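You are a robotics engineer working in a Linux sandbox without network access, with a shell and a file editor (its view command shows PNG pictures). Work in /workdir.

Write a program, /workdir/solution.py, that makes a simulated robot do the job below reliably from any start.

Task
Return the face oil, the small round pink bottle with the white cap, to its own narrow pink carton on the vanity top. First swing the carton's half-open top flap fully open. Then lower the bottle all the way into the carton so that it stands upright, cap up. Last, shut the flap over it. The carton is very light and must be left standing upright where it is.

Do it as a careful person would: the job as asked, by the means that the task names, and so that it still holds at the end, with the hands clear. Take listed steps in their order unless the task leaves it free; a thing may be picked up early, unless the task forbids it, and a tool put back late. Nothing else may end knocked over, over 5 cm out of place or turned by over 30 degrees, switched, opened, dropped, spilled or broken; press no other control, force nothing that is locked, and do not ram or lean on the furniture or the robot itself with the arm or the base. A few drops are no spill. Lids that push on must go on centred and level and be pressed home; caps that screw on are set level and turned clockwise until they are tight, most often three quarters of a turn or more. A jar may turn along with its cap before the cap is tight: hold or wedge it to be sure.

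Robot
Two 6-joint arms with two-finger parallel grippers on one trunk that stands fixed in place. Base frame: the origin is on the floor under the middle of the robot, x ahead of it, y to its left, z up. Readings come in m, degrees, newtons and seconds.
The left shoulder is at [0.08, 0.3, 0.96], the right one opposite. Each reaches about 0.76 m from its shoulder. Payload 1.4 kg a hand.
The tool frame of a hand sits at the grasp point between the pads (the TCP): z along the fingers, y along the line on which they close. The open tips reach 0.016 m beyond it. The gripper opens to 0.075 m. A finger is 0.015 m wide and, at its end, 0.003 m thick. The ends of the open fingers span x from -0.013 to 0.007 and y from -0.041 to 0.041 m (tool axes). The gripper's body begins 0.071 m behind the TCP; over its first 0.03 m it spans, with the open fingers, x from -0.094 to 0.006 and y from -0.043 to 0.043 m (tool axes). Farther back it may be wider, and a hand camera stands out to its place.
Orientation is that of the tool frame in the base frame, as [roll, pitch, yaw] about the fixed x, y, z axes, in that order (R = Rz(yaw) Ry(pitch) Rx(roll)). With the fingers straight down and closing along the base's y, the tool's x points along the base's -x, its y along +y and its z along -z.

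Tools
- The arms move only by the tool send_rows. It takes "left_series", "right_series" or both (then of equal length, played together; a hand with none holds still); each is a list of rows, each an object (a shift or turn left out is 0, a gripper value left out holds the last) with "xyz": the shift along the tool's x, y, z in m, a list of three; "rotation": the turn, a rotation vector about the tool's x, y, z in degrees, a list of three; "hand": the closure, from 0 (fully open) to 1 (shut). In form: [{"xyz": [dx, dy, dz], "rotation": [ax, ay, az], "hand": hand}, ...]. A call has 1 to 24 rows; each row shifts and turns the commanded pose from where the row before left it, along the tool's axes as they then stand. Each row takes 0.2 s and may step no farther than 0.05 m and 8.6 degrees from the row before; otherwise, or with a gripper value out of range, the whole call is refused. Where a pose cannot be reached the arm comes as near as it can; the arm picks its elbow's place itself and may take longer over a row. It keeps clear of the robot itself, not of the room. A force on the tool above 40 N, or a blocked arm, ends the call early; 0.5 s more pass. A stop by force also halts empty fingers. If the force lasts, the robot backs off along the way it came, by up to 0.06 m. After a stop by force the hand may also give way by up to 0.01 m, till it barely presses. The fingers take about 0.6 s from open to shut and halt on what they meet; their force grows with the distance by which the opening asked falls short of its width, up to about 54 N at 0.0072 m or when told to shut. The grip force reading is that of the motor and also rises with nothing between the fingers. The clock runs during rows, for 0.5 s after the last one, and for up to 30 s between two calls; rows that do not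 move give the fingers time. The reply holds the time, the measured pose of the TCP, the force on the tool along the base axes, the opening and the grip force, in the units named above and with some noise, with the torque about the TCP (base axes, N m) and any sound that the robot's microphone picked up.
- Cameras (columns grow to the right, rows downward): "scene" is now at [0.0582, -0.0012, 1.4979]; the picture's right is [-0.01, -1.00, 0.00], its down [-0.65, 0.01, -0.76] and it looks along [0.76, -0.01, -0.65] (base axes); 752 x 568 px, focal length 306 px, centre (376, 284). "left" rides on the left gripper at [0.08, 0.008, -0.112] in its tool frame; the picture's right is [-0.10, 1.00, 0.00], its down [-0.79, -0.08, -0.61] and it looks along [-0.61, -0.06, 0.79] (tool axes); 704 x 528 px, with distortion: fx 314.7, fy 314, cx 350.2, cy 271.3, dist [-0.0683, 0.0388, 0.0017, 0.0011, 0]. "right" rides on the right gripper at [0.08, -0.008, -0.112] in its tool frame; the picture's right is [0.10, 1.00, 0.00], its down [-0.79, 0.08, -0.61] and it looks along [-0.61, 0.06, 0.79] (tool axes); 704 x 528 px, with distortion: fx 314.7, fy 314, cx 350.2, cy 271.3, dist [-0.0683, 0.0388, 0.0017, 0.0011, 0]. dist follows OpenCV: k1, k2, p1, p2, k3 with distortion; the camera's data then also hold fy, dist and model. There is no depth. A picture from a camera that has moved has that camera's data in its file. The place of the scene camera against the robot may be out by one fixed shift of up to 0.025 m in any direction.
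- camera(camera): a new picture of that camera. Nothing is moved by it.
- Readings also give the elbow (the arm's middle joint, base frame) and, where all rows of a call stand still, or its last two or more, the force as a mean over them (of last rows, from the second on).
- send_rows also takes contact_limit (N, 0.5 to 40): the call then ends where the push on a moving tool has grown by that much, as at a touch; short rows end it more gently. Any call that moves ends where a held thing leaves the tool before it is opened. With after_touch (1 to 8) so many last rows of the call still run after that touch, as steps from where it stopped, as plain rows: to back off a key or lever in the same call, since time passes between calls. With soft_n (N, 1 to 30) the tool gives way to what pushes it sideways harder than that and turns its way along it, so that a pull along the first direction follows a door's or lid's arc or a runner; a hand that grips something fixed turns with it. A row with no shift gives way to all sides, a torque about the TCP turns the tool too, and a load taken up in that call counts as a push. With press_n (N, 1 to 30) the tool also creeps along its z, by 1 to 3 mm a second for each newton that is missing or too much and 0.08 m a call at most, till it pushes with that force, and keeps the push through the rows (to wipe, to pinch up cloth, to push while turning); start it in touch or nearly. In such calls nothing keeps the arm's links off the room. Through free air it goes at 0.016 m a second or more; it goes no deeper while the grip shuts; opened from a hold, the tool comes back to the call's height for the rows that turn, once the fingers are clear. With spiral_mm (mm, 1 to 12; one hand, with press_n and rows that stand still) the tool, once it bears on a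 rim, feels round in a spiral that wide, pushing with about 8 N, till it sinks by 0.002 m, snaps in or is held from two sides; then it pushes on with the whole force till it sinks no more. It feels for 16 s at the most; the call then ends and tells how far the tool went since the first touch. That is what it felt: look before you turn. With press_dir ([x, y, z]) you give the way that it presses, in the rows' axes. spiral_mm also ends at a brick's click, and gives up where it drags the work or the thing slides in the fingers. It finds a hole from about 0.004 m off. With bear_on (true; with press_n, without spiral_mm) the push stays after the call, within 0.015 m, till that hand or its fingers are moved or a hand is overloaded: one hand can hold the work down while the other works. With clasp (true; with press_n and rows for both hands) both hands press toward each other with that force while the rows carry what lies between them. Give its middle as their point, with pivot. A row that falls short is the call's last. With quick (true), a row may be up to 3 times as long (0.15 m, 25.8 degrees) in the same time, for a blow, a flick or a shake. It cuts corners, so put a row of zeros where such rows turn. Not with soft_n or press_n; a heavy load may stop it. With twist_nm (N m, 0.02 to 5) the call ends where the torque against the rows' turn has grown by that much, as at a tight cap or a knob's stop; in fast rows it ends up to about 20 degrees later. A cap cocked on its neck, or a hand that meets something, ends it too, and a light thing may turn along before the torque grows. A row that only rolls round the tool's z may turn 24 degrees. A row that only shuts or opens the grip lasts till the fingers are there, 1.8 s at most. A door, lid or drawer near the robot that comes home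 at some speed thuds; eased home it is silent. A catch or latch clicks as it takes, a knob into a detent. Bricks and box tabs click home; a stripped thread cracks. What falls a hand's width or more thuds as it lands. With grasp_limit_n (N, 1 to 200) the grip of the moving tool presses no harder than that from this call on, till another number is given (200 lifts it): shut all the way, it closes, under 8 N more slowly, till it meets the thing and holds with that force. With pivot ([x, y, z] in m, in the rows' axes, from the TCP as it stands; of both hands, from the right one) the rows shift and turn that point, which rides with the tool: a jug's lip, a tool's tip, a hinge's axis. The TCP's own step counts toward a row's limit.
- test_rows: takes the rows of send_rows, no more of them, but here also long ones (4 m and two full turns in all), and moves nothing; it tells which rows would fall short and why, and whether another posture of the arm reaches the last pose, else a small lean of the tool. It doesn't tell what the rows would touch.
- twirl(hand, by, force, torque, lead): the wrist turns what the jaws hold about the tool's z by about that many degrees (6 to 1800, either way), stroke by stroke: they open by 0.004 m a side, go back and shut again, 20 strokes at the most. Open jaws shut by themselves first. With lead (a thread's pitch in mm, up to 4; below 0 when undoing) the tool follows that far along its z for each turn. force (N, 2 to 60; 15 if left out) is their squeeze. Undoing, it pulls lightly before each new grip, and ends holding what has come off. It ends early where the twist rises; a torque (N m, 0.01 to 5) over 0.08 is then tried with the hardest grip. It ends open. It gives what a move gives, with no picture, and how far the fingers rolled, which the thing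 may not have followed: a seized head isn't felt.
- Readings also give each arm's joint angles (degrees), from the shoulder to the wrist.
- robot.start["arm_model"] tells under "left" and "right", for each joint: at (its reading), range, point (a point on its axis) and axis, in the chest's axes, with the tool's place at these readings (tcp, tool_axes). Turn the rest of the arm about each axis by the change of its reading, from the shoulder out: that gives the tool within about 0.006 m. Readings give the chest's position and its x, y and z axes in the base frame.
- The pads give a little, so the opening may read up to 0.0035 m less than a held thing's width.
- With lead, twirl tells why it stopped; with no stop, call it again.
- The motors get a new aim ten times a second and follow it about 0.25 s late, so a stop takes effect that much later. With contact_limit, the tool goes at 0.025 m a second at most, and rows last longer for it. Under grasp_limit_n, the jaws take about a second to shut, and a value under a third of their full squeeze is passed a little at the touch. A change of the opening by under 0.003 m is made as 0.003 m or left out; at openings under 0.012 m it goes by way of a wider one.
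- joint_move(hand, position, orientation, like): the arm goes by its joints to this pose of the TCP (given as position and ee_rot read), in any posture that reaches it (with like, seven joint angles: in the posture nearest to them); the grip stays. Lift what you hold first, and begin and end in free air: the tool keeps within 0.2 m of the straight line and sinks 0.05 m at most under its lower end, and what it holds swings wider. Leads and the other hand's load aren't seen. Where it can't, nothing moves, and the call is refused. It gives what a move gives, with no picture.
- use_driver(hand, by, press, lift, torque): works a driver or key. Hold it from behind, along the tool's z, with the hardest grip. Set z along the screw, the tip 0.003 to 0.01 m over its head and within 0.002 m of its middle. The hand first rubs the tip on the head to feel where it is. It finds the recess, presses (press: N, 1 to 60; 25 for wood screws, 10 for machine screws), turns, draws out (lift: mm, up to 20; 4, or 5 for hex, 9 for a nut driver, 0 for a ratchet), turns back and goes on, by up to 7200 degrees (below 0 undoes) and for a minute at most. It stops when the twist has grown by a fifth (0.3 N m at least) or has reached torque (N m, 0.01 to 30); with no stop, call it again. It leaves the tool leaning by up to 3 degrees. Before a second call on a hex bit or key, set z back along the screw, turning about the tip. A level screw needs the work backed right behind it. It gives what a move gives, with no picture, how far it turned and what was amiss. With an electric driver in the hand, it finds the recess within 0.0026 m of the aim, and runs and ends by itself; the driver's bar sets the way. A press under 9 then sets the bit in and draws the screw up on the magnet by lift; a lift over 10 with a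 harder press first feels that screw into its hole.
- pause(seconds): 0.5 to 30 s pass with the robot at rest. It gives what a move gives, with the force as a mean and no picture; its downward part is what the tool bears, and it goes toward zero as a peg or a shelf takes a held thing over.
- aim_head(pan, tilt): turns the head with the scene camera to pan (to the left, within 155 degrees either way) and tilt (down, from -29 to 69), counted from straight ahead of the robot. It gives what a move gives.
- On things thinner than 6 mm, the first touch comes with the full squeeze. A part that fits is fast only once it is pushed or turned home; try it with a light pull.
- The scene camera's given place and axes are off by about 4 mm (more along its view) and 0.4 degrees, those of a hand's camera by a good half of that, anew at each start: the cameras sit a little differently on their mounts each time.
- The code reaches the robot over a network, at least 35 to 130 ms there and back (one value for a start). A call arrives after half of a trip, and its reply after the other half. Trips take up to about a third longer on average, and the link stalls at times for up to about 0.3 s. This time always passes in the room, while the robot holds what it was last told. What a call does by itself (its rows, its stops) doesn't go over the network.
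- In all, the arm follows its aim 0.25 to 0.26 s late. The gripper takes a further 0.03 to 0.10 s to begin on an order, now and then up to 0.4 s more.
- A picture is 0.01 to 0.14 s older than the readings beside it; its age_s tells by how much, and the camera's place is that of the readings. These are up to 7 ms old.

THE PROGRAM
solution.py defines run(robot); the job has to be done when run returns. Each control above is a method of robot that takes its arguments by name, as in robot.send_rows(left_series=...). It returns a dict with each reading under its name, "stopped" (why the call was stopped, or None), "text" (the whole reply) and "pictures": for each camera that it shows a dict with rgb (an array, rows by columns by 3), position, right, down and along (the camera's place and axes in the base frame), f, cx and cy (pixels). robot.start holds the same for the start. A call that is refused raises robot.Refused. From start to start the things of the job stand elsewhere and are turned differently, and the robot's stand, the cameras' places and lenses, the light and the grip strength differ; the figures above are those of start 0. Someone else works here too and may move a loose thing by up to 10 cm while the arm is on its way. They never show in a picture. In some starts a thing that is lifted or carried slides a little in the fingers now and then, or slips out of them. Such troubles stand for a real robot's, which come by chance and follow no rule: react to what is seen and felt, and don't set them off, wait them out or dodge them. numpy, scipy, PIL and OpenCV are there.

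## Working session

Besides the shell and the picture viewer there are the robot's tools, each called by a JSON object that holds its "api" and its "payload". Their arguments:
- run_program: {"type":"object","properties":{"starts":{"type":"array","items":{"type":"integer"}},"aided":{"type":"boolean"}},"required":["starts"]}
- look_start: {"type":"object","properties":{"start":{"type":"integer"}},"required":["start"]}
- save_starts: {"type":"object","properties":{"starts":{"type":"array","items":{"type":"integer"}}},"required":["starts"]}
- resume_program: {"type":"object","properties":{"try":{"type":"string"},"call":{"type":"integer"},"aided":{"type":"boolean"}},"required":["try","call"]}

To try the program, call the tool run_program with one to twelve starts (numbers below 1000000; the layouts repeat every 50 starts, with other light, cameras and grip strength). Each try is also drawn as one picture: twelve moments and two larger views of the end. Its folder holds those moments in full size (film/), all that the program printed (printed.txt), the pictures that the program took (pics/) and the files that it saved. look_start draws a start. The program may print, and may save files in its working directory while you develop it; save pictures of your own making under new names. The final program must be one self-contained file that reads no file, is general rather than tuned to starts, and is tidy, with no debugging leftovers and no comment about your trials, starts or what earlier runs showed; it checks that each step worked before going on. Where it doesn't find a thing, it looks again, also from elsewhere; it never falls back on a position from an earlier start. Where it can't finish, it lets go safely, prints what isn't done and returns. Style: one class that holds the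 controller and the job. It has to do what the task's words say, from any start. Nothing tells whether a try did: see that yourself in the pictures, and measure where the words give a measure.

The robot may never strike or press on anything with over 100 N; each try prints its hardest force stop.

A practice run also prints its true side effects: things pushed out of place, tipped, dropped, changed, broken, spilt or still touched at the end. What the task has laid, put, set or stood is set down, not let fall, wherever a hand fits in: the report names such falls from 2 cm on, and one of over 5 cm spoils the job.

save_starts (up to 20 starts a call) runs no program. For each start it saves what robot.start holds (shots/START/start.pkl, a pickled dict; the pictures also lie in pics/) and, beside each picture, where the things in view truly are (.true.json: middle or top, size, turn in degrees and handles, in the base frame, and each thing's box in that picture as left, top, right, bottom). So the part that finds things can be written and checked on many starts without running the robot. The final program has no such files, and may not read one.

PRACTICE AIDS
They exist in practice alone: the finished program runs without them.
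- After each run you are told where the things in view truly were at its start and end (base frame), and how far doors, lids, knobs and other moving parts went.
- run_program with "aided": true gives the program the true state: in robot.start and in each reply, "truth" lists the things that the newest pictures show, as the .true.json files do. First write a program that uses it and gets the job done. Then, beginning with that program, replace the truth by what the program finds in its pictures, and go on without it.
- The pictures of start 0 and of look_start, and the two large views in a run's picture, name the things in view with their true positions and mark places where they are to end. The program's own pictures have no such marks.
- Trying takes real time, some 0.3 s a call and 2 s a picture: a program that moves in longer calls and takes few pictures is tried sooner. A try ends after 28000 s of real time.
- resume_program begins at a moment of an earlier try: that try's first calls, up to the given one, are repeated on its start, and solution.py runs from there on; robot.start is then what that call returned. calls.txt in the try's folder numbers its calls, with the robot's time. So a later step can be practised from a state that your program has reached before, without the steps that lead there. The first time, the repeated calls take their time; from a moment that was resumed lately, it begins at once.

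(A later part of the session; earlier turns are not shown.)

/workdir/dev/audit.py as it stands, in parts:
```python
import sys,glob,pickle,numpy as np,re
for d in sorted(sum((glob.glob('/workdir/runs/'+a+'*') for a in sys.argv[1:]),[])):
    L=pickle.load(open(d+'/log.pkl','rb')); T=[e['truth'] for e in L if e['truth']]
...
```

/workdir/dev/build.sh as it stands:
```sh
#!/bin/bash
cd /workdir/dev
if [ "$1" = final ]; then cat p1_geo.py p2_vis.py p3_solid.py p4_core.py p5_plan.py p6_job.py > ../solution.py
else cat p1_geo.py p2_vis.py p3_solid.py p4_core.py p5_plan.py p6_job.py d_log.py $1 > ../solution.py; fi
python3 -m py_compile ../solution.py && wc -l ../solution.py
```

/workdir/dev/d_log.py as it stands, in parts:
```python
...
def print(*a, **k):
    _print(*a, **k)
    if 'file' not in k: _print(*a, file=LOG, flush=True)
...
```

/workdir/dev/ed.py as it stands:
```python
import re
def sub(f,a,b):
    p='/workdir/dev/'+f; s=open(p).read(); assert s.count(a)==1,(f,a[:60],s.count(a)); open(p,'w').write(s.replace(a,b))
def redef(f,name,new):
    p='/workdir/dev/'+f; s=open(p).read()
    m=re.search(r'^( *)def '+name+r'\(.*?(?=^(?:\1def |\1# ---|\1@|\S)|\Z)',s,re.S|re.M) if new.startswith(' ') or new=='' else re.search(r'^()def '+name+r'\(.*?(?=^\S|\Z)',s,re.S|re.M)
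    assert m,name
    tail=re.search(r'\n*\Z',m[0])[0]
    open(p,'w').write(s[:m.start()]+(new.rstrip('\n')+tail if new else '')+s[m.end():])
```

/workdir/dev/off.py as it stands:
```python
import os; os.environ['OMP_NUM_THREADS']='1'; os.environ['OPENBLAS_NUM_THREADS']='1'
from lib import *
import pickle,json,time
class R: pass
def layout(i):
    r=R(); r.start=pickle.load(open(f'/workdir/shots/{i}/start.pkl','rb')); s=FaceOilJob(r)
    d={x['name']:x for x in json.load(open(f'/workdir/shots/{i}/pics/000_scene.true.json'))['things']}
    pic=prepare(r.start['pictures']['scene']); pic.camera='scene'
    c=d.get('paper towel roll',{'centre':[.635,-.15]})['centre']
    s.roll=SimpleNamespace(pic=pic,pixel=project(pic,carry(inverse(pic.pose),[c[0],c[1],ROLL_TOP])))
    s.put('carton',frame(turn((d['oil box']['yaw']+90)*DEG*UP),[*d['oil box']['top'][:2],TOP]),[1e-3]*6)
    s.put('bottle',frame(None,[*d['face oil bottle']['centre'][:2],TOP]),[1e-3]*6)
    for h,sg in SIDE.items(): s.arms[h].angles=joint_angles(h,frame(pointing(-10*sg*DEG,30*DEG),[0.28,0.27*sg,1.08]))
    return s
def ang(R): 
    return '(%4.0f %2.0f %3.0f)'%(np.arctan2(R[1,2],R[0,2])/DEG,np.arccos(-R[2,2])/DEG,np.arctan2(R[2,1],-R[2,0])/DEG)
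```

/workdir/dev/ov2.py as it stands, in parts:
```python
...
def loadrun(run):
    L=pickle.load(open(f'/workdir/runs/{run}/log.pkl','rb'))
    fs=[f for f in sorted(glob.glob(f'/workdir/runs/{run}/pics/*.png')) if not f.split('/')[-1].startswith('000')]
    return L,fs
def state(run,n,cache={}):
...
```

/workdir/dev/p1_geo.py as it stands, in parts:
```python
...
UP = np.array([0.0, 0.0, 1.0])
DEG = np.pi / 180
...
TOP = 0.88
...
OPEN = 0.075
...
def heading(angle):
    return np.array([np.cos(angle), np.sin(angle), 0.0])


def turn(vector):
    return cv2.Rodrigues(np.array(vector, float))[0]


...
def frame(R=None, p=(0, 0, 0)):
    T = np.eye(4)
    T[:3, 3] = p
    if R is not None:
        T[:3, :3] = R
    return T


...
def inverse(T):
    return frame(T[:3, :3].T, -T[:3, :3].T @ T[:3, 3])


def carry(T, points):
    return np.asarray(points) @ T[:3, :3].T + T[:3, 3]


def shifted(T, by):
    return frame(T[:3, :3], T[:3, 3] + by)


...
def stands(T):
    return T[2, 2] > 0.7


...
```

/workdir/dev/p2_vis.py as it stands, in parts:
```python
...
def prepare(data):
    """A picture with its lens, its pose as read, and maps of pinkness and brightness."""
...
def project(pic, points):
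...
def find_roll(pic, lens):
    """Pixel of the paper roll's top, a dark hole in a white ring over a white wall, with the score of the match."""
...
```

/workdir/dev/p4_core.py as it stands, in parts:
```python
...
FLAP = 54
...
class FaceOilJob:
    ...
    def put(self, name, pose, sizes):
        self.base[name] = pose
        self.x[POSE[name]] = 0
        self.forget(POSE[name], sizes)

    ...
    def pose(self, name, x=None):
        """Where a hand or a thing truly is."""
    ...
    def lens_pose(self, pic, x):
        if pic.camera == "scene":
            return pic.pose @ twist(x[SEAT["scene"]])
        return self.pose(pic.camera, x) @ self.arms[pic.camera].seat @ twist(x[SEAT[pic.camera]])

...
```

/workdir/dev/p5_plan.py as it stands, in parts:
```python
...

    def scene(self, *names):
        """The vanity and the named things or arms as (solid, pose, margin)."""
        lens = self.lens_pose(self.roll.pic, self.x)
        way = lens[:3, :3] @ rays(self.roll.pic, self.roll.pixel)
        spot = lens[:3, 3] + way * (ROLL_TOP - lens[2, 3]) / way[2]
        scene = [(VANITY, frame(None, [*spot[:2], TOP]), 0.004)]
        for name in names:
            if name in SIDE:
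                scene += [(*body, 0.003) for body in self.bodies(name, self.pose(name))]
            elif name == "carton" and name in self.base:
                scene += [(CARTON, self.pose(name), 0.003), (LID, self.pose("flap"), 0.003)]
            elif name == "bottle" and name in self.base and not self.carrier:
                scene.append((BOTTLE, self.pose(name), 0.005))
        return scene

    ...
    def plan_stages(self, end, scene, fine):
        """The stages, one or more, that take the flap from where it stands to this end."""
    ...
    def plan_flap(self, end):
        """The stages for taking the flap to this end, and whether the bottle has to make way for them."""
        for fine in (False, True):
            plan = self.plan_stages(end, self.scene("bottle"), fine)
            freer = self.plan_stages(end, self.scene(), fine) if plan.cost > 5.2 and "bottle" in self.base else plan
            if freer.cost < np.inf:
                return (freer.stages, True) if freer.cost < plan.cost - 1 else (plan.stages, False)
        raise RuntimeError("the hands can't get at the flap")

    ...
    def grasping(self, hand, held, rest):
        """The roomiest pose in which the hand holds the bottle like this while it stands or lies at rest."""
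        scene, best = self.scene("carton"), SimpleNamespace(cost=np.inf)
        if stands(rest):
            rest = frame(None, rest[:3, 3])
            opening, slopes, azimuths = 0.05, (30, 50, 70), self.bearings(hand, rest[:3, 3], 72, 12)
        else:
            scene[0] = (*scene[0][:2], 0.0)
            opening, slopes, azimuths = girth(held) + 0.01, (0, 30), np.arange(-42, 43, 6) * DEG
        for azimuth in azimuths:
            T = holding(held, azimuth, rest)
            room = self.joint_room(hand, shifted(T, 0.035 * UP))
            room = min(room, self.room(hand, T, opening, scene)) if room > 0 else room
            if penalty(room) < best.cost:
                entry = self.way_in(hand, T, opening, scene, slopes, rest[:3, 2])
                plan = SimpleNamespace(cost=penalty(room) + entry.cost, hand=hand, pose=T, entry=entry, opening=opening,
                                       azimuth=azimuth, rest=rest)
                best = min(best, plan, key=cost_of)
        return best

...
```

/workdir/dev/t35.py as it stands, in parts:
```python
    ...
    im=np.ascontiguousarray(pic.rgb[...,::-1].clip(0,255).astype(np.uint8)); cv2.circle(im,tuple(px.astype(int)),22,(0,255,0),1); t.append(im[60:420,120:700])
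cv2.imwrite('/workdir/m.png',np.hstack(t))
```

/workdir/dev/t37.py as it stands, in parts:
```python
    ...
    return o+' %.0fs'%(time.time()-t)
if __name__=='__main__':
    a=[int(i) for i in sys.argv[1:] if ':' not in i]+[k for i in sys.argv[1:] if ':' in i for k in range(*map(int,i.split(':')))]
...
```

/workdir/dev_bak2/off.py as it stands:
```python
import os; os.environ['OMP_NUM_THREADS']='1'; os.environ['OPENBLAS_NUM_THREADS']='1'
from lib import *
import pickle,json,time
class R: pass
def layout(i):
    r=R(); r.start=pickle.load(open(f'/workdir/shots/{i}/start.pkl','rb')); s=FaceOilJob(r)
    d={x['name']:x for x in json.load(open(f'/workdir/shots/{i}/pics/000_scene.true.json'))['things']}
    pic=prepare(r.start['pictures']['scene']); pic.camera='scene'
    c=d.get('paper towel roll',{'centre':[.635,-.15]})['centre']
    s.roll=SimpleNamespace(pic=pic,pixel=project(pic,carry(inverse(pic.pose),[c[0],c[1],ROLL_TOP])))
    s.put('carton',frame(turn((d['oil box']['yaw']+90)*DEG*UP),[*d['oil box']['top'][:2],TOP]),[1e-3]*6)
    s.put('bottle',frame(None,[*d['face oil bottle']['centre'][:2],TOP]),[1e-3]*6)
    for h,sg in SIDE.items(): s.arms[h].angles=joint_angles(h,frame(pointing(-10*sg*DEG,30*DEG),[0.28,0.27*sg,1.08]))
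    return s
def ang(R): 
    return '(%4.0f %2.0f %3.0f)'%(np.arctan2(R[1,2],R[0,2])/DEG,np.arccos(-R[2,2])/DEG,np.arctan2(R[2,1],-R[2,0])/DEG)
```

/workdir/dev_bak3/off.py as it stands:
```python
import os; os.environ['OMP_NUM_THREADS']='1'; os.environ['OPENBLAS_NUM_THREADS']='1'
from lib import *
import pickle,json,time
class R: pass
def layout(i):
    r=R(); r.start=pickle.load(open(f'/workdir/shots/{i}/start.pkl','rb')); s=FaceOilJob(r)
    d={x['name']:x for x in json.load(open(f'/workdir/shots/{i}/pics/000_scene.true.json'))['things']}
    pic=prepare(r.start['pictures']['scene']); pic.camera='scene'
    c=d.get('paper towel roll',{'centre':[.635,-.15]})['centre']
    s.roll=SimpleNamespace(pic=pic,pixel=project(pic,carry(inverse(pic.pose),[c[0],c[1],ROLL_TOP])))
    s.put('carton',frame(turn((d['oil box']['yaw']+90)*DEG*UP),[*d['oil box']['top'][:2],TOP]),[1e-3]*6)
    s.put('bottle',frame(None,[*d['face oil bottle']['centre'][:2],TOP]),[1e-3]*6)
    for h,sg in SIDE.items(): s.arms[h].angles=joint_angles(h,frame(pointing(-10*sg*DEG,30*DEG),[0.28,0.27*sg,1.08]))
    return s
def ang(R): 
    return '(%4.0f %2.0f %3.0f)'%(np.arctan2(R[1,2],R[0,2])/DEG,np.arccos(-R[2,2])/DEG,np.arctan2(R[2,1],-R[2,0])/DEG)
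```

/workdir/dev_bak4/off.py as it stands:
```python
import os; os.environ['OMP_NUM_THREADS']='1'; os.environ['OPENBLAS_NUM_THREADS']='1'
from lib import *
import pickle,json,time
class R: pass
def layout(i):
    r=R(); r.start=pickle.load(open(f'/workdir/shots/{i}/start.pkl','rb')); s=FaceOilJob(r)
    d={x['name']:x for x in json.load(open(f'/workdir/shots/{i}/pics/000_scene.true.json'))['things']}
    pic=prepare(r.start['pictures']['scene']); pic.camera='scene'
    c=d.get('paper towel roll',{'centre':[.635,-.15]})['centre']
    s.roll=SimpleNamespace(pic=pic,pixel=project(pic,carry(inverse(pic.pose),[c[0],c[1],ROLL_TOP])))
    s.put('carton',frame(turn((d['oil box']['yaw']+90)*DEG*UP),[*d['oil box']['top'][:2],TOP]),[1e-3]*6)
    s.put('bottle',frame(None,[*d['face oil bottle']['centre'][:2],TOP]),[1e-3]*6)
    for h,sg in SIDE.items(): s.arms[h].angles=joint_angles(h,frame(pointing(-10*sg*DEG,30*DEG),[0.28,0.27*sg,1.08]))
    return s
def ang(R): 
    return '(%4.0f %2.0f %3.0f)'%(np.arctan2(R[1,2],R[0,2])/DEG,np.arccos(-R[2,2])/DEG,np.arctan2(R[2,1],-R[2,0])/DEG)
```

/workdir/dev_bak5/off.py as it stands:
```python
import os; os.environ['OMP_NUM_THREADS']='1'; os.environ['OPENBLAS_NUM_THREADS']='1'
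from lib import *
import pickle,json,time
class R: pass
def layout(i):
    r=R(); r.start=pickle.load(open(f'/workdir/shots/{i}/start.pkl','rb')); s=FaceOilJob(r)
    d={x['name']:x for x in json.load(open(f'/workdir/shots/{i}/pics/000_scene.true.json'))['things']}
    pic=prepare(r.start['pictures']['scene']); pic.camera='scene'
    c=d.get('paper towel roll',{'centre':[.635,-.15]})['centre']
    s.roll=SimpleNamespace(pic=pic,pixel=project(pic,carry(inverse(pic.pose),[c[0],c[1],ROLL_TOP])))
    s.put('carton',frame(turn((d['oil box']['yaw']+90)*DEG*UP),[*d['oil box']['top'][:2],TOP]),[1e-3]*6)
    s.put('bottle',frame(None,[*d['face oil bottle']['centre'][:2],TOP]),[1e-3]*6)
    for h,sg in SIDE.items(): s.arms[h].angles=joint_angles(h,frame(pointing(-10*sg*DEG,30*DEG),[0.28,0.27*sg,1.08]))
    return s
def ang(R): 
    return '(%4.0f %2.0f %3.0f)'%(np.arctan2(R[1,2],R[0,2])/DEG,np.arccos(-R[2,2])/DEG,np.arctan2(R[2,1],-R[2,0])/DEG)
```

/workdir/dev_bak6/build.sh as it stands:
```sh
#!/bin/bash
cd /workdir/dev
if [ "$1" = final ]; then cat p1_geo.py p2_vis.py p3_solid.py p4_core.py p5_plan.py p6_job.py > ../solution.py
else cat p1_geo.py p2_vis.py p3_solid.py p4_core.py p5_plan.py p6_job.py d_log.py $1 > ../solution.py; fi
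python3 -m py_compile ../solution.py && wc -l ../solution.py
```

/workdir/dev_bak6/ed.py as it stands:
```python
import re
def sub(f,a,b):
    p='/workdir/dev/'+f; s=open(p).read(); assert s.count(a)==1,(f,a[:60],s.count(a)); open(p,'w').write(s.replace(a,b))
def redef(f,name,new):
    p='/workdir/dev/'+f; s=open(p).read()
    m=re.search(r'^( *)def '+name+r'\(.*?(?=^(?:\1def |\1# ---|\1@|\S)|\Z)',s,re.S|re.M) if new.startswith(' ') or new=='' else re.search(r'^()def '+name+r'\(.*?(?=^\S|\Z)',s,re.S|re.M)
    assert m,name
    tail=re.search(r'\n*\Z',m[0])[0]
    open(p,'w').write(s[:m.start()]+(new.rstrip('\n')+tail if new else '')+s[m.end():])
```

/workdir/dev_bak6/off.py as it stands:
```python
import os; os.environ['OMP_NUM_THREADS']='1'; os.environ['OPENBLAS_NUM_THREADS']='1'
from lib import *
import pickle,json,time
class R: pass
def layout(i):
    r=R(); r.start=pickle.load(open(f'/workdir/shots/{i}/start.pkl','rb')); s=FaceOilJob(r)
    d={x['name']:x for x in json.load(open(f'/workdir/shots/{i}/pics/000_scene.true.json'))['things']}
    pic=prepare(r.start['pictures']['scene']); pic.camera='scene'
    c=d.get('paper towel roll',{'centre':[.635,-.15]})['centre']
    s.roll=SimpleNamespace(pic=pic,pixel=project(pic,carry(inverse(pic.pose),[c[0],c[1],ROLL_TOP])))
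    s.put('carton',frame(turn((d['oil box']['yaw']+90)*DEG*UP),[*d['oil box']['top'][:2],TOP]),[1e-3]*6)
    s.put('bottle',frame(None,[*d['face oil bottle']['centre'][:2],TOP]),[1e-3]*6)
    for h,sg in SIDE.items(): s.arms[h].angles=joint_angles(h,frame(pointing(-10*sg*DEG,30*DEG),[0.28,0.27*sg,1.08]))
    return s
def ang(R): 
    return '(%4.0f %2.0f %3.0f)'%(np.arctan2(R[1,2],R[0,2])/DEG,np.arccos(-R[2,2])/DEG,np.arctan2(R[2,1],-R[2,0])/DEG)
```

{"api": "run_program", "payload": {"starts": [231,234,237,245,248,227], "aided": false}}

```text
start 231: the program ran to its end; ended at 364 s after 196 calls; force stops 0; side effects: none; picture: runs/036_start231/film.png
truly, at the start (base frame, m): face oil box flap middle [0.532, -0.12, 1.009], turned to 45.0 degrees (shut 0.0, open 160.0); face oil bottle middle [0.577, 0.008, 0.922], turned -158.0 degrees; oil box top [0.529, -0.122, 0.882], turned -50.0 degrees; mirror cord middle [0.391, -0.467, 0.887]; makeup mirror middle [0.488, -0.408, 1.03], turned -146.0 degrees; right vanity drawer middle [0.522, -0.383, 0.752], slid to 0.0 (shut 0.0, open 0.36); cold tap lever middle [0.752, 0.336, 0.949], turned to 0.0 degrees (shut 0.0, open 75.0); face oil box middle [0.529, -0.122, 0.936], turned -50.0 degrees; tissue box middle [0.416, -0.58, 0.936], turned -90.0 degrees; hot tap lever middle [0.752, 0.456, 0.949], turned to 0.0 degrees (shut 0.0, open 75.0); mirror plug middle [0.542, -0.501, 0.888], turned -108.0 degrees; paper towel roll middle [0.585, -0.25, 1.021], turned 110.0 degrees; face oil cap middle [0.577, 0.008, 0.971], turned -158.0 degrees; rose mist bottle middle [0.614, -0.392, 0.933], turned -125.0 degrees; rose mist cap middle [0.614, -0.392, 0.992], turned -125.0 degrees; cat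 toy pack middle [0.506, -0.588, 0.964], turned -98.0 degrees
truly, at the end (base frame, m): face oil box flap middle [0.527, -0.124, 0.991], turned to -0.0 degrees (shut 0.0, open 160.0); oil box top [0.53, -0.122, 0.882], turned -51.0 degrees; mirror light knob middle [0.459, -0.365, 0.918], turned to 0.0 degrees (shut 0.0, open 90.0); makeup mirror head middle [0.488, -0.408, 1.173], turned to 37.0 degrees (shut -20.0, open 200.0); mirror cord middle [0.391, -0.467, 0.887]; makeup mirror middle [0.488, -0.408, 1.03], turned -146.0 degrees; paper towel roll middle [0.585, -0.25, 1.021], turned 110.0 degrees; face oil box middle [0.53, -0.122, 0.936], turned -51.0 degrees; rose mist cap middle [0.614, -0.392, 0.992], turned -125.0 degrees; tissue box middle [0.416, -0.58, 0.936], turned -90.0 degrees; pink lotion spray button middle [0.638, -0.164, 1.006], slid to -0.0 (shut 0.0, open 0.005); pink lotion cap middle [0.638, -0.164, 0.998], turned -96.0 degrees; night light middle [0.329, -0.632, 1.218], turned 180.0 degrees; rose mist bottle middle [0.614, -0.392, 0.933], turned -125.0 degrees; eye wash box flap middle [0.653, -0.358, 0.991], turned to -0.0 degrees (shut 0.0, open 160.0); mirror plug middle [0.542, -0.501, 0.888], turned -108.0 degrees
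truly, parts that move: face oil box flap turns from 0 (shut) to 160 (open) degrees: 45 at the start, -0 to 160 on the way, -0 at the end; right vanity drawer slides from 0 (shut) to 360 (open) mm: 0 at the start, 0 to 0 on the way, 0 at the end; cold tap lever turns from 0 (shut) to 75 (open) degrees: 0 at the start, 0 to 0 on the way, 0 at the end; hot tap lever turns from 0 (shut) to 75 (open) degrees: 0 at the start, 0 to 0 on the way, 0 at the end; makeup mirror head turns from -20 (shut) to 200 (open) degrees: 37 at the start, 37 to 37 on the way, 37 at the end; eye wash box flap turns from 0 (shut) to 160 (open) degrees: -0 at the start, -0 to -0 on the way, -0 at the end; pink lotion spray button slides from 0 (shut) to 5 (open) mm: -0 at the start, -0 to -0 on the way, -0 at the end; mirror light knob turns from 0 (shut) to 90 (open) degrees: 0 at the start, 0 to 0 on the way, 0 at the end
While lowering the bottle into the carton: the right arm was stopped: stopped in row 9 (right hand): the held thing left the tool; the commanded pose is now the measured one.
Done.

start 234: the program ran to its end; ended at 313 s after 182 calls; force stops 0; side effects: none; picture: runs/036_start234/film.png
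truly, at the start (base frame, m): face oil box flap middle [0.5, -0.048, 1.009], turned to 45.0 degrees (shut 0.0, open 160.0); face oil bottle middle [0.599, 0.007, 0.922], turned 87.0 degrees; oil box top [0.501, -0.044, 0.882], turned 165.0 degrees; mirror cord middle [0.391, -0.467, 0.887]; makeup mirror middle [0.488, -0.408, 1.03], turned -146.0 degrees; right vanity drawer middle [0.522, -0.383, 0.752], slid to 0.0 (shut 0.0, open 0.36); tissue box middle [0.416, -0.58, 0.936], turned -90.0 degrees; mirror plug middle [0.542, -0.501, 0.888], turned -108.0 degrees; paper towel roll middle [0.585, -0.25, 1.021], turned 110.0 degrees; rose mist bottle middle [0.614, -0.392, 0.933], turned -125.0 degrees; face oil box middle [0.501, -0.044, 0.936], turned 165.0 degrees; rose mist cap middle [0.614, -0.392, 0.992], turned -125.0 degrees; cat toy pack middle [0.506, -0.588, 0.964], turned -98.0 degrees; catnip tube middle [0.55, -0.553, 0.938], turned -120.0 degrees; makeup mirror head middle [0.488, -0.408, 1.173], turned to 37.0 degrees (shut -20.0, open 200.0); eye wash box middle [0.656, -0.358, 0.936], turned -95.0 degrees
truly, at the end (base frame, m): face oil box flap middle [0.502, -0.041, 0.991], turned to -0.0 degrees (shut 0.0, open 160.0); oil box top [0.501, -0.044, 0.882], turned 166.0 degrees; mirror light knob middle [0.459, -0.365, 0.918], turned to 0.0 degrees (shut 0.0, open 90.0); makeup mirror head middle [0.488, -0.408, 1.173], turned to 37.0 degrees (shut -20.0, open 200.0); mirror cord middle [0.391, -0.467, 0.887]; makeup mirror middle [0.488, -0.408, 1.03], turned -146.0 degrees; paper towel roll middle [0.585, -0.25, 1.021], turned 110.0 degrees; face oil box middle [0.501, -0.044, 0.936], turned 166.0 degrees; tissue box middle [0.416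, -0.58, 0.936], turned -90.0 degrees; rose mist cap middle [0.614, -0.392, 0.992], turned -125.0 degrees; pink lotion spray button middle [0.638, -0.164, 1.006], slid to -0.0 (shut 0.0, open 0.005); pink lotion cap middle [0.638, -0.164, 0.998], turned -96.0 degrees; rose mist bottle middle [0.614, -0.392, 0.933], turned -125.0 degrees; eye wash box flap middle [0.653, -0.358, 0.991], turned to -0.0 degrees (shut 0.0, open 160.0); mirror plug middle [0.542, -0.501, 0.888], turned -108.0 degrees; catnip cap middle [0.55, -0.553, 0.994], turned -120.0 degrees
truly, parts that move: face oil box flap turns from 0 (shut) to 160 (open) degrees: 45 at the start, 0 to 160 on the way, -0 at the end; right vanity drawer slides from 0 (shut) to 360 (open) mm: 0 at the start, 0 to 0 on the way, 0 at the end; makeup mirror head turns from -20 (shut) to 200 (open) degrees: 37 at the start, 37 to 37 on the way, 37 at the end; eye wash box flap turns from 0 (shut) to 160 (open) degrees: -0 at the start, -0 to -0 on the way, -0 at the end; pink lotion spray button slides from 0 (shut) to 5 (open) mm: -0 at the start, -0 to -0 on the way, -0 at the end; black body mist spray button slides from 0 (shut) to 5 (open) mm: -0 at the start, -0 to -0 on the way, -0 at the end; mirror light knob turns from 0 (shut) to 90 (open) degrees: 0 at the start, 0 to 0 on the way, 0 at the end; hair mist spray button slides from 0 (shut) to 5 (open) mm: -0 at the start, -0 to -0 on the way, -0 at the end
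Done.

start 237: the program ran to its end; ended at 300 s after 165 calls; force stops 0; side effects: none; picture: runs/036_start237/film.png
truly, at the start (base frame, m): face oil box flap middle [0.599, 0.014, 1.009], turned to 45.0 degrees (shut 0.0, open 160.0); face oil bottle middle [0.499, 0.057, 0.922], turned -160.0 degrees; oil box top [0.597, 0.017, 0.882], turned -144.0 degrees; mirror cord middle [0.441, -0.367, 0.887]; mirror light knob middle [0.509, -0.265, 0.918], turned to 0.0 degrees (shut 0.0, open 90.0); makeup mirror middle [0.538, -0.308, 1.03], turned -146.0 degrees; tissue box middle [0.466, -0.48, 0.936], turned -90.0 degrees; right vanity drawer middle [0.572, -0.283, 0.752], slid to 0.0 (shut 0.0, open 0.36); cat toy pack middle [0.556, -0.488, 0.964], turned -98.0 degrees; face oil cap middle [0.499, 0.057, 0.971], turned -160.0 degrees; catnip tube middle [0.6, -0.453, 0.938], turned -120.0 degrees; rose mist bottle middle [0.664, -0.292, 0.933], turned -125.0 degrees; night light switch middle [0.384, -0.511, 1.178], slid to 0.0 (shut 0.0, open 0.01); makeup mirror head middle [0.538, -0.308, 1.173], turned to 37.0 degrees (shut -20.0, open 200.0); rose mist cap middle [0.664, -0.292, 0.992], turned -125.0 degrees; micellar water bottle middle [0.65, -0.455, 0.94], turned -120.0 degrees
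truly, at the end (base frame, m): face oil box flap middle [0.593, 0.021, 0.991], turned to -0.0 degrees (shut 0.0, open 160.0); oil box top [0.595, 0.018, 0.882], turned -145.0 degrees; mirror cord middle [0.441, -0.367, 0.887]; night light switch middle [0.384, -0.511, 1.178], slid to 0.0 (shut 0.0, open 0.01); makeup mirror head middle [0.538, -0.308, 1.173], turned to 37.0 degrees (shut -20.0, open 200.0); mirror light knob middle [0.509, -0.265, 0.918], turned to 0.0 degrees (shut 0.0, open 90.0); night light middle [0.379, -0.532, 1.218], turned 180.0 degrees; makeup mirror middle [0.538, -0.308, 1.03], turned -146.0 degrees; tissue box middle [0.466, -0.48, 0.936], turned -90.0 degrees; catnip cap middle [0.6, -0.453, 0.994], turned -120.0 degrees; paper towel roll middle [0.635, -0.15, 1.021], turned 110.0 degrees; cat toy pack middle [0.556, -0.488, 0.964], turned -98.0 degrees; mirror plug middle [0.592, -0.401, 0.888], turned -108.0 degrees; catnip tube middle [0.6, -0.453, 0.938], turned -120.0 degrees; rose mist cap middle [0.664, -0.292, 0.992], turned -125.0 degrees; rose mist bottle middle [0.664, -0.292, 0.933], turned -125.0 degrees
truly, parts that move: face oil box flap turns from 0 (shut) to 160 (open) degrees: 45 at the start, -0 to 160 on the way, -0 at the end; mirror light knob turns from 0 (shut) to 90 (open) degrees: 0 at the start, 0 to 0 on the way, 0 at the end; right vanity drawer slides from 0 (shut) to 360 (open) mm: 0 at the start, 0 to 0 on the way, 0 at the end; night light switch slides from 0 (shut) to 10 (open) mm: 0 at the start, 0 to 0 on the way, 0 at the end; makeup mirror head turns from -20 (shut) to 200 (open) degrees: 37 at the start, 37 to 37 on the way, 37 at the end; pink lotion spray button slides from 0 (shut) to 5 (open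) mm: -0 at the start, -0 to -0 on the way, -0 at the end; black body mist spray button slides from 0 (shut) to 5 (open) mm: -0 at the start, -0 to -0 on the way, -0 at the end; hair mist spray button slides from 0 (shut) to 5 (open) mm: -0 at the start, -0 to -0 on the way, -0 at the end
Done.

start 245: the program ran to its end; ended at 416 s after 216 calls; force stops 0; side effects: none; picture: runs/036_start245/film.png
truly, at the start (base frame, m): face oil box flap middle [0.556, -0.006, 1.009], turned to 45.0 degrees (shut 0.0, open 160.0); face oil bottle middle [0.462, 0.155, 0.922], turned 6.0 degrees; oil box top [0.559, -0.009, 0.882], turned 48.0 degrees; mirror cord middle [0.441, -0.417, 0.887]; mirror light knob middle [0.509, -0.315, 0.918], turned to 0.0 degrees (shut 0.0, open 90.0); face oil cap middle [0.462, 0.155, 0.971], turned 6.0 degrees; makeup mirror middle [0.538, -0.358, 1.03], turned -146.0 degrees; tissue box middle [0.466, -0.53, 0.936], turned -90.0 degrees; right vanity drawer middle [0.572, -0.333, 0.752], slid to 0.0 (shut 0.0, open 0.36); mirror plug middle [0.592, -0.451, 0.888], turned -108.0 degrees; cat toy pack middle [0.556, -0.538, 0.964], turned -98.0 degrees; catnip tube middle [0.6, -0.503, 0.938], turned -120.0 degrees; rose mist bottle middle [0.664, -0.342, 0.933], turned -125.0 degrees; paper towel roll middle [0.635, -0.2, 1.021], turned 110.0 degrees; makeup mirror head middle [0.538, -0.358, 1.173], turned to 37.0 degrees (shut -20.0, open 200.0); rose mist cap middle [0.664, -0.342, 0.992], turned -125.0 degrees
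truly, at the end (base frame, m): face oil box flap middle [0.562, -0.012, 0.991], turned to -0.0 degrees (shut 0.0, open 160.0); oil box top [0.559, -0.01, 0.882], turned 47.0 degrees; mirror light knob middle [0.509, -0.315, 0.918], turned to 0.0 degrees (shut 0.0, open 90.0); makeup mirror head middle [0.538, -0.358, 1.173], turned to 37.0 degrees (shut -20.0, open 200.0); mirror cord middle [0.441, -0.417, 0.887]; makeup mirror middle [0.538, -0.358, 1.03], turned -146.0 degrees; night light switch middle [0.384, -0.561, 1.178], slid to 0.0 (shut 0.0, open 0.01); tissue box middle [0.466, -0.53, 0.936], turned -90.0 degrees; night light middle [0.379, -0.582, 1.218], turned 180.0 degrees; paper towel roll middle [0.635, -0.2, 1.021], turned 110.0 degrees; rose mist cap middle [0.664, -0.342, 0.992], turned -125.0 degrees; catnip cap middle [0.6, -0.503, 0.994], turned -120.0 degrees; face oil box middle [0.559, -0.01, 0.936], turned 47.0 degrees; mirror plug middle [0.592, -0.451, 0.888], turned -108.0 degrees; rose mist bottle middle [0.664, -0.342, 0.933], turned -125.0 degrees; cat toy pack middle [0.556, -0.538, 0.964], turned -98.0 degrees
truly, parts that move: face oil box flap turns from 0 (shut) to 160 (open) degrees: 45 at the start, -0 to 160 on the way, -0 at the end; mirror light knob turns from 0 (shut) to 90 (open) degrees: 0 at the start, 0 to 0 on the way, 0 at the end; right vanity drawer slides from 0 (shut) to 360 (open) mm: 0 at the start, 0 to 0 on the way, 0 at the end; makeup mirror head turns from -20 (shut) to 200 (open) degrees: 37 at the start, 37 to 37 on the way, 37 at the end; pink lotion spray button slides from 0 (shut) to 5 (open) mm: -0 at the start, -0 to -0 on the way, -0 at the end; black body mist spray button slides from 0 (shut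) to 5 (open) mm: -0 at the start, -0 to -0 on the way, -0 at the end; night light switch slides from 0 (shut) to 10 (open) mm: 0 at the start, 0 to 0 on the way, 0 at the end; hair mist spray button slides from 0 (shut) to 5 (open) mm: -0 at the start, -0 to -0 on the way, -0 at the end
Done.

start 248: the program ran to its end; ended at 337 s after 176 calls; force stops 0; side effects: none; picture: runs/036_start248/film.png
truly, at the start (base frame, m): face oil box flap middle [0.59, 0.146, 1.009], turned to 45.0 degrees (shut 0.0, open 160.0); face oil bottle middle [0.546, 0.059, 0.922], turned -12.0 degrees; oil box top [0.588, 0.149, 0.882], turned -143.0 degrees; mirror cord middle [0.391, -0.367, 0.887]; mirror light knob middle [0.459, -0.265, 0.918], turned to 0.0 degrees (shut 0.0, open 90.0); makeup mirror middle [0.488, -0.308, 1.03], turned -146.0 degrees; right vanity drawer middle [0.522, -0.283, 0.752], slid to 0.0 (shut 0.0, open 0.36); tissue box middle [0.416, -0.48, 0.936], turned -90.0 degrees; mirror plug middle [0.542, -0.401, 0.888], turned -108.0 degrees; rose mist bottle middle [0.614, -0.292, 0.933], turned -125.0 degrees; cat toy pack middle [0.506, -0.488, 0.964], turned -98.0 degrees; face oil box middle [0.588, 0.149, 0.936], turned -143.0 degrees; catnip tube middle [0.55, -0.453, 0.938], turned -120.0 degrees; paper towel roll middle [0.585, -0.15, 1.021], turned 110.0 degrees; rose mist cap middle [0.614, -0.292, 0.992], turned -125.0 degrees; face oil cap middle [0.546, 0.059, 0.971], turned -12.0 degrees
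truly, at the end (base frame, m): face oil box flap middle [0.587, 0.151, 0.991], turned to -0.0 degrees (shut 0.0, open 160.0); oil box top [0.589, 0.149, 0.882], turned -142.0 degrees; makeup mirror head middle [0.488, -0.308, 1.173], turned to 37.0 degrees (shut -20.0, open 200.0); mirror cord middle [0.391, -0.367, 0.887]; mirror light knob middle [0.459, -0.265, 0.918], turned to 0.0 degrees (shut 0.0, open 90.0); makeup mirror middle [0.488, -0.308, 1.03], turned -146.0 degrees; tissue box middle [0.416, -0.48, 0.936], turned -90.0 degrees; night light middle [0.329, -0.532, 1.218], turned 180.0 degrees; catnip cap middle [0.55, -0.453, 0.994], turned -120.0 degrees; paper towel roll middle [0.585, -0.15, 1.021], turned 110.0 degrees; rose mist cap middle [0.614, -0.292, 0.992], turned -125.0 degrees; mirror plug middle [0.542, -0.401, 0.888], turned -108.0 degrees; cat toy pack middle [0.506, -0.488, 0.964], turned -98.0 degrees; face oil box middle [0.589, 0.149, 0.936], turned -142.0 degrees; catnip tube middle [0.55, -0.453, 0.938], turned -120.0 degrees; rose mist bottle middle [0.614, -0.292, 0.933], turned -125.0 degrees
truly, parts that move: face oil box flap turns from 0 (shut) to 160 (open) degrees: 45 at the start, -0 to 160 on the way, -0 at the end; mirror light knob turns from 0 (shut) to 90 (open) degrees: 0 at the start, 0 to 0 on the way, 0 at the end; right vanity drawer slides from 0 (shut) to 360 (open) mm: 0 at the start, 0 to 0 on the way, 0 at the end; makeup mirror head turns from -20 (shut) to 200 (open) degrees: 37 at the start, 37 to 37 on the way, 37 at the end; black body mist spray button slides from 0 (shut) to 5 (open) mm: -0 at the start, -0 to -0 on the way, -0 at the end; pink lotion spray button slides from 0 (shut) to 5 (open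) mm: -0 at the start, -0 to -0 on the way, -0 at the end; cold tap lever turns from 0 (shut) to 75 (open) degrees: 0 at the start, 0 to 0 on the way, 0 at the end; night light switch slides from 0 (shut) to 10 (open) mm: 0 at the start, 0 to 0 on the way, 0 at the end
Done.

start 227: the program ran to its end; ended at 495 s after 241 calls; force stops 0; side effects: none; picture: runs/036_start227/film.png
truly, at the start (base frame, m): face oil box flap middle [0.613, -0.108, 1.009], turned to 45.0 degrees (shut 0.0, open 160.0); face oil bottle middle [0.496, -0.047, 0.922], turned -19.0 degrees; oil box top [0.616, -0.111, 0.882], turned 44.0 degrees; mirror cord middle [0.441, -0.467, 0.887]; makeup mirror middle [0.538, -0.408, 1.03], turned -146.0 degrees; right vanity drawer middle [0.572, -0.383, 0.752], slid to 0.0 (shut 0.0, open 0.36); tissue box middle [0.466, -0.58, 0.936], turned -90.0 degrees; face oil cap middle [0.496, -0.047, 0.971], turned -19.0 degrees; mirror plug middle [0.592, -0.501, 0.888], turned -108.0 degrees; paper towel roll middle [0.635, -0.25, 1.021], turned 110.0 degrees; face oil box middle [0.616, -0.111, 0.936], turned 44.0 degrees; rose mist bottle middle [0.664, -0.392, 0.933], turned -125.0 degrees; cat toy pack middle [0.556, -0.588, 0.964], turned -98.0 degrees; rose mist cap middle [0.664, -0.392, 0.992], turned -125.0 degrees; makeup mirror head middle [0.538, -0.408, 1.173], turned to 37.0 degrees (shut -20.0, open 200.0); catnip tube middle [0.6, -0.553, 0.938], turned -120.0 degrees
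truly, at the end (base frame, m): face oil box flap middle [0.619, -0.114, 0.991], turned to -0.0 degrees (shut 0.0, open 160.0); oil box top [0.617, -0.112, 0.882], turned 45.0 degrees; mirror light knob middle [0.509, -0.365, 0.918], turned to 0.0 degrees (shut 0.0, open 90.0); makeup mirror head middle [0.538, -0.408, 1.173], turned to 37.0 degrees (shut -20.0, open 200.0); mirror cord middle [0.441, -0.467, 0.887]; makeup mirror middle [0.538, -0.408, 1.03], turned -146.0 degrees; paper towel roll middle [0.635, -0.25, 1.021], turned 110.0 degrees; tissue box middle [0.466, -0.58, 0.936], turned -90.0 degrees; face oil box middle [0.617, -0.112, 0.936], turned 45.0 degrees; rose mist cap middle [0.664, -0.392, 0.992], turned -125.0 degrees; night light middle [0.379, -0.632, 1.218], turned 180.0 degrees; pink lotion spray button middle [0.688, -0.164, 1.006], slid to -0.0 (shut 0.0, open 0.005); pink lotion cap middle [0.688, -0.164, 0.998], turned -96.0 degrees; rose mist bottle middle [0.664, -0.392, 0.933], turned -125.0 degrees; mirror plug middle [0.592, -0.501, 0.888], turned -108.0 degrees; catnip cap middle [0.6, -0.553, 0.994], turned -120.0 degrees
truly, parts that move: face oil box flap turns from 0 (shut) to 160 (open) degrees: 45 at the start, -0 to 160 on the way, -0 at the end; right vanity drawer slides from 0 (shut) to 360 (open) mm: 0 at the start, 0 to 0 on the way, 0 at the end; makeup mirror head turns from -20 (shut) to 200 (open) degrees: 37 at the start, 37 to 37 on the way, 37 at the end; night light switch slides from 0 (shut) to 10 (open) mm: 0 at the start, 0 to 0 on the way, 0 at the end; pink lotion spray button slides from 0 (shut) to 5 (open) mm: -0 at the start, -0 to -0 on the way, -0 at the end; eye wash box flap turns from 0 (shut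) to 160 (open) degrees: -0 at the start, -0 to -0 on the way, -0 at the end; black body mist spray button slides from 0 (shut) to 5 (open) mm: -0 at the start, -0 to -0 on the way, -0 at the end; mirror light knob turns from 0 (shut) to 90 (open) degrees: 0 at the start, 0 to 0 on the way, 0 at the end
Done.
```

```bash
cd /workdir/dev; cat > ends.py <<'EOF'
from off import *
import sys,glob
rows=[]
for d in sorted(sum((glob.glob('/workdir/runs/'+a+'*') for a in sys.argv[1:]),[])):
    n=int(d.split('start')[-1]); C=layout(n%50).pose('carton'); fs=sorted(glob.glob(d+'/pics/*_scene.png')); col=[]
    for f in fs[-2:]:
        j=json.load(open(f[:-4]+'.json')); j=j.get('camera',j) if isinstance(j.get('camera'),dict) else j; im=cv2.imread(f); j['rgb']=im[...,::-1]; pic=prepare(j)
        m=project(pic,carry(inverse(pic.pose)@C,[0,0,.07])); k=200/110
        t=cv2.warpAffine(im,np.float32([[k,0,100-k*m[0]],[0,k,100-k*m[1]]]),(200,200),flags=cv2.INTER_CUBIC); cv2.putText(t,'%d #%s'%(n,f.split('/')[-1][:3]),(3,13),0,.45,(0,0,255),1); col.append(t)
    rows.append(np.vstack(col))
while len(rows)%6: rows.append(rows[0]*0)
cv2.imwrite('/workdir/m.png',np.vstack([np.hstack(rows[i:i+6]) for i in range(0,len(rows),6)]))
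EOF
python3 ends.py 036; grep -c . mock1.out; grep FAIL mock1.out
```

```text
100
286 FAIL shut_flap RuntimeError("the hands can't get at the flap") @plan_flap < shut_flap n50 jr10.4 room0.1() f4.0 drop16 finf finf 37s
```

View /workdir/m.png

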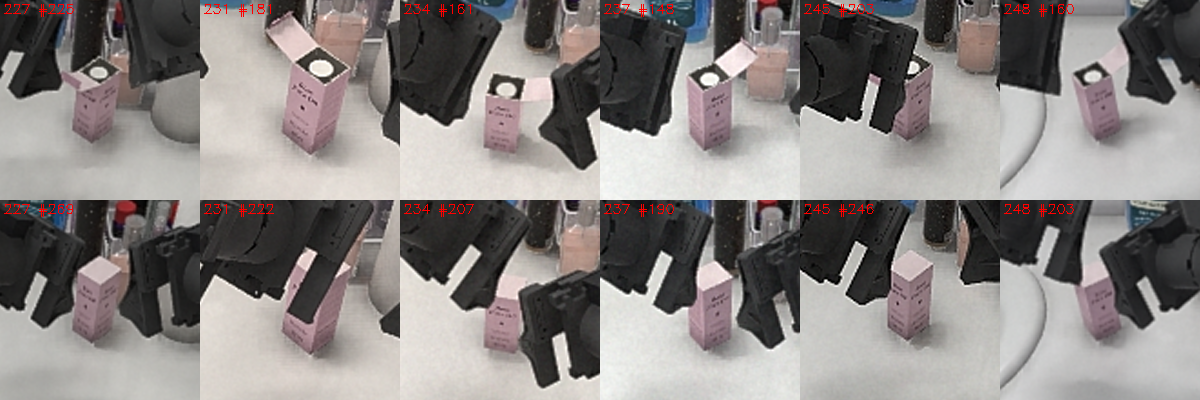

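```bash
cd /workdir/dev; cat > t38.py <<'EOF'
from off import *
from multiprocessing import Pool
import sys
def one(i):
    s=layout(i%50); t=time.time(); s.opening=lambda h:OPEN
    if i>=50:
        g=np.random.default_rng(i); d=np.r_[g.normal(0,.008,2),0]
        for n in ('carton','bottle'): s.put(n,shifted(s.pose(n),d)@frame(turn(g.normal(0,.03)*UP)),[1e-3]*6)
        s.roll.pixel=s.roll.pixel+g.normal(0,3,2)
    s.x[FLAP]=160.8*DEG; del s.base['bottle']; C=s.pose('carton'); rel=(C[:2,3]-s.scene()[0][1][:2,3]).round(3)
    try: stages,crowded=s.plan_flap(0)
    except RuntimeError: return '%4d %s FAIL %.0fs'%(i,rel,time.time()-t)
    return '%4d %s '%(i,rel)+' | '.join('%.0f c%.1f (way %.1f) %s %s'%(k.swing.reach/DEG,k.cost,k.swing.entry.cost,k.swing.hand,ang(k.swing.axes)) for k in stages)+' %.0fs'%(time.time()-t)
if __name__=='__main__':
    with Pool(2) as P:
        for o in P.imap(one,eval(sys.argv[1])): print(o,flush=True)
EOF
timeout 570 python3 t38.py 'range(36,1236,50)'; python3 -c "
from off import *
s=layout(36); C=s.pose('carton'); print(C[:3,3],np.arctan2(C[1,0],C[0,0])/DEG,s.scene()[0][1][:3,3])"; awk '{print $(NF-1), $1}' mock0.out mock1.out | sort -r | head -12 | tr '\n' ';'
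```

```text
  36 [-0.05   0.119] 0 c2.7 (way 0.3) right (  73 84 -80) 1s
  86 [-0.059  0.111] 0 c2.8 (way 0.9) left ( -42 97 -80) 1s
 136 [-0.05   0.111] 0 c2.7 (way 0.7) left ( -37 91 -96) 8s
 186 [-0.059  0.123] 0 c2.3 (way 0.2) right (  70 84 -80) 1s
 236 [-0.059  0.135] 0 c2.4 (way 0.1) right (  73 84 -80) 1s
 286 [-0.021  0.114] FAIL 25s
 336 [-0.055  0.107] 0 c3.7 (way 0.9) left ( -33 97 -80) 3s
 386 [-0.058  0.127] 0 c2.1 (way 0.2) right (  74 84 -80) 1s
 436 [-0.056  0.12 ] 0 c2.4 (way 0.2) right (  72 84 -80) 1s
 486 [-0.039  0.105] FAIL 24s
 536 [-0.044  0.115] 0 c3.5 (way 0.8) left ( -34 91 -96) 6s
 586 [-0.036  0.117] FAIL 25s
 636 [-0.074  0.128] 0 c1.7 (way 0.2) right (  73 84 -80) 1s
 686 [-0.046  0.114] 0 c3.1 (way 0.7) left ( -34 84 -96) 8s
 736 [-0.055  0.133] 0 c2.8 (way 0.9) left ( -42 97 -80) 1s
 786 [-0.056  0.123] 0 c2.2 (way 0.1) right (  72 84 -80) 1s
 836 [-0.076  0.129] 0 c1.6 (way 0.3) right (  56 84  40) 1s
 886 [-0.067  0.117] 0 c1.8 (way 0.3) right (  57 84  40) 1s
 936 [-0.04   0.113] 0 c4.1 (way 1.3) left ( -36 97 -96) 26s
 986 [-0.044  0.123] 0 c3.0 (way 0.3) right (  73 84 -80) 1s
1036 [-0.043  0.115] 0 c3.7 (way 0.8) left ( -42 97 -80) 1s
1086 [-0.027  0.115] FAIL 27s
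1136 [-0.061  0.126] 0 c1.8 (way 0.2) right (  76 84 -80) 1s
1186 [-0.037  0.117] FAIL 26s
[ 0.585 -0.081  0.88 ] -32.0 [ 0.635 -0.2    0.88 ]
finf 286;f3.4 36;f2.7 236;f2.6 243;f2.3 43;f2.3 293;f1.9 49;f1.9 299;f1.9 287;f1.9 268;f1.9 218;f1.9 18;
```

```bash
cd /workdir/dev; cat > t39.py <<'EOF'
from ov2 import *
E=[]
for run in sorted(os.listdir('/workdir/runs')):
    if run[:3] not in ('029','030','031','032','035') or '166' in run: continue
    s,pic,e=state(run,1); px,sc=find_roll(pic,s.lens_pose(pic,s.x)); L,fs=loadrun(run); o=[]
    t=[k['truth']['paper towel roll']['centre'] for k in L if 'paper towel roll' in k['truth']][0]
    s.roll=SimpleNamespace(pic=pic,pixel=px)
    for k in (L[9],L[-12]):
        s.x,s.base=k['x'],k['base']; o+=list((s.scene()[0][1][:2,3]-s.pose('carton')[:2,3]-(np.array(t[:2])-k['truth']['oil box']['top'][:2]))*1e3)
    E.append(o)
E=np.array(E); print(len(E),'mean',E.mean(0).round(1),'sd',E.std(0).round(1),'min',E.min(0).round(),'max',E.max(0).round())
EOF
python3 t39.py
```

```text
27 mean [-0.9  1.   0.1  0.9] sd [2.2 1.5 3.1 1.7] min [-4. -1. -7. -3.] max [3. 5. 6. 5.]
```

```bash
cd /workdir/dev; python3 - <<'EOF'
from ed import *
sub('p5_plan.py','def scene(self, *names):','def scene(self, *names, margin=0.004):')
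sub('p5_plan.py','[*spot[:2], TOP]), 0.004)]','[*spot[:2], TOP]), margin)]')
sub('p5_plan.py','''        scene, best = self.scene("carton"), SimpleNamespace(cost=np.inf)
        if stands(rest):''','''        scene, best = self.scene("carton", margin=0.004 * stands(rest)), SimpleNamespace(cost=np.inf)
        if stands(rest):''')
sub('p5_plan.py','''            scene[0] = (*scene[0][:2], 0.0)
''','')
sub('p5_plan.py','''        for fine in (False, True):
            plan = self.plan_stages(end, self.scene("bottle"), fine)
            freer = self.plan_stages(end, self.scene(), fine) if plan.cost > 5.2 and "bottle" in self.base else plan
''','''        for fine, margin in ((False, 0.004), (True, 0.004), (True, -0.002), (True, -0.008)):
            plan = freer = self.plan_stages(end, self.scene("bottle", margin=margin), fine)
            if plan.cost > 5.2 and "bottle" in self.base:
                freer = self.plan_stages(end, self.scene(margin=margin), fine)
''')
EOF
cat > x3.py <<'EOF'


def _moved(step, name):
    old = getattr(Dev, step)
    def f(s, *a, **k):
        done = s.__dict__.setdefault('done', set())
        if step not in done:
            done.add(step)
            g = s.__dict__.setdefault('g', np.random.default_rng(int(abs(s.T['oil box']['top'][0] * 1e3))))
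            V = s.scene()[0][1][:3, 3]; other = 'bottle' if name == 'carton' else 'carton'
            while True:
                d = g.choice([0.012, 0.025, 0.04, 0.06, 0.09]) * heading(g.uniform(0, 7)); p = s.pose(name)[:3, 3] + d; r = p - V
                if -.2 < r[0] < 0 and .12 < r[1] < .36 and (other not in s.base or s.carrier or np.linalg.norm(p - s.pose(other)[:3, 3]) > .07): break
            s.base[name] = shifted(s.base[name], d); print('SHIFT', step, name, d.round(3))
        return old(s, *a, **k)
    setattr(Dev, step, f)
for _a in (('open_flap', 'carton'), ('pick_bottle', 'bottle'), ('lower_bottle', 'carton'), ('shut_flap', 'carton')): _moved(*_a)
EOF
timeout 400 python3 t38.py '[286,486,586,1086,1186,36]'; ./build.sh x3.py
```

```text
 286 [-0.021  0.114] 0 c3.1 (way 0.5) left ( -48 91 -24) 52s
 486 [-0.039  0.105] 66 c4.1 (way 1.3) left ( -35 97 -96) | 0 c0.9 (way 0.1) right (  10 66   0) 74s
 586 [-0.036  0.117] 66 c3.5 (way 0.7) left ( -34 91 -96) | 0 c0.9 (way 0.1) right (  12 66   0) 80s
1086 [-0.027  0.115] 120 c3.4 (way 0.8) right (  67 91 -96) | 0 c2.4 (way 0.7) right (  49 97   0) 74s
1186 [-0.037  0.117] 0 c2.9 (way 0.7) right (  55 91   0) 29s
  36 [-0.05   0.119] 0 c2.7 (way 0.3) right (  73 84 -80) 1s
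1844 ../solution.py
```

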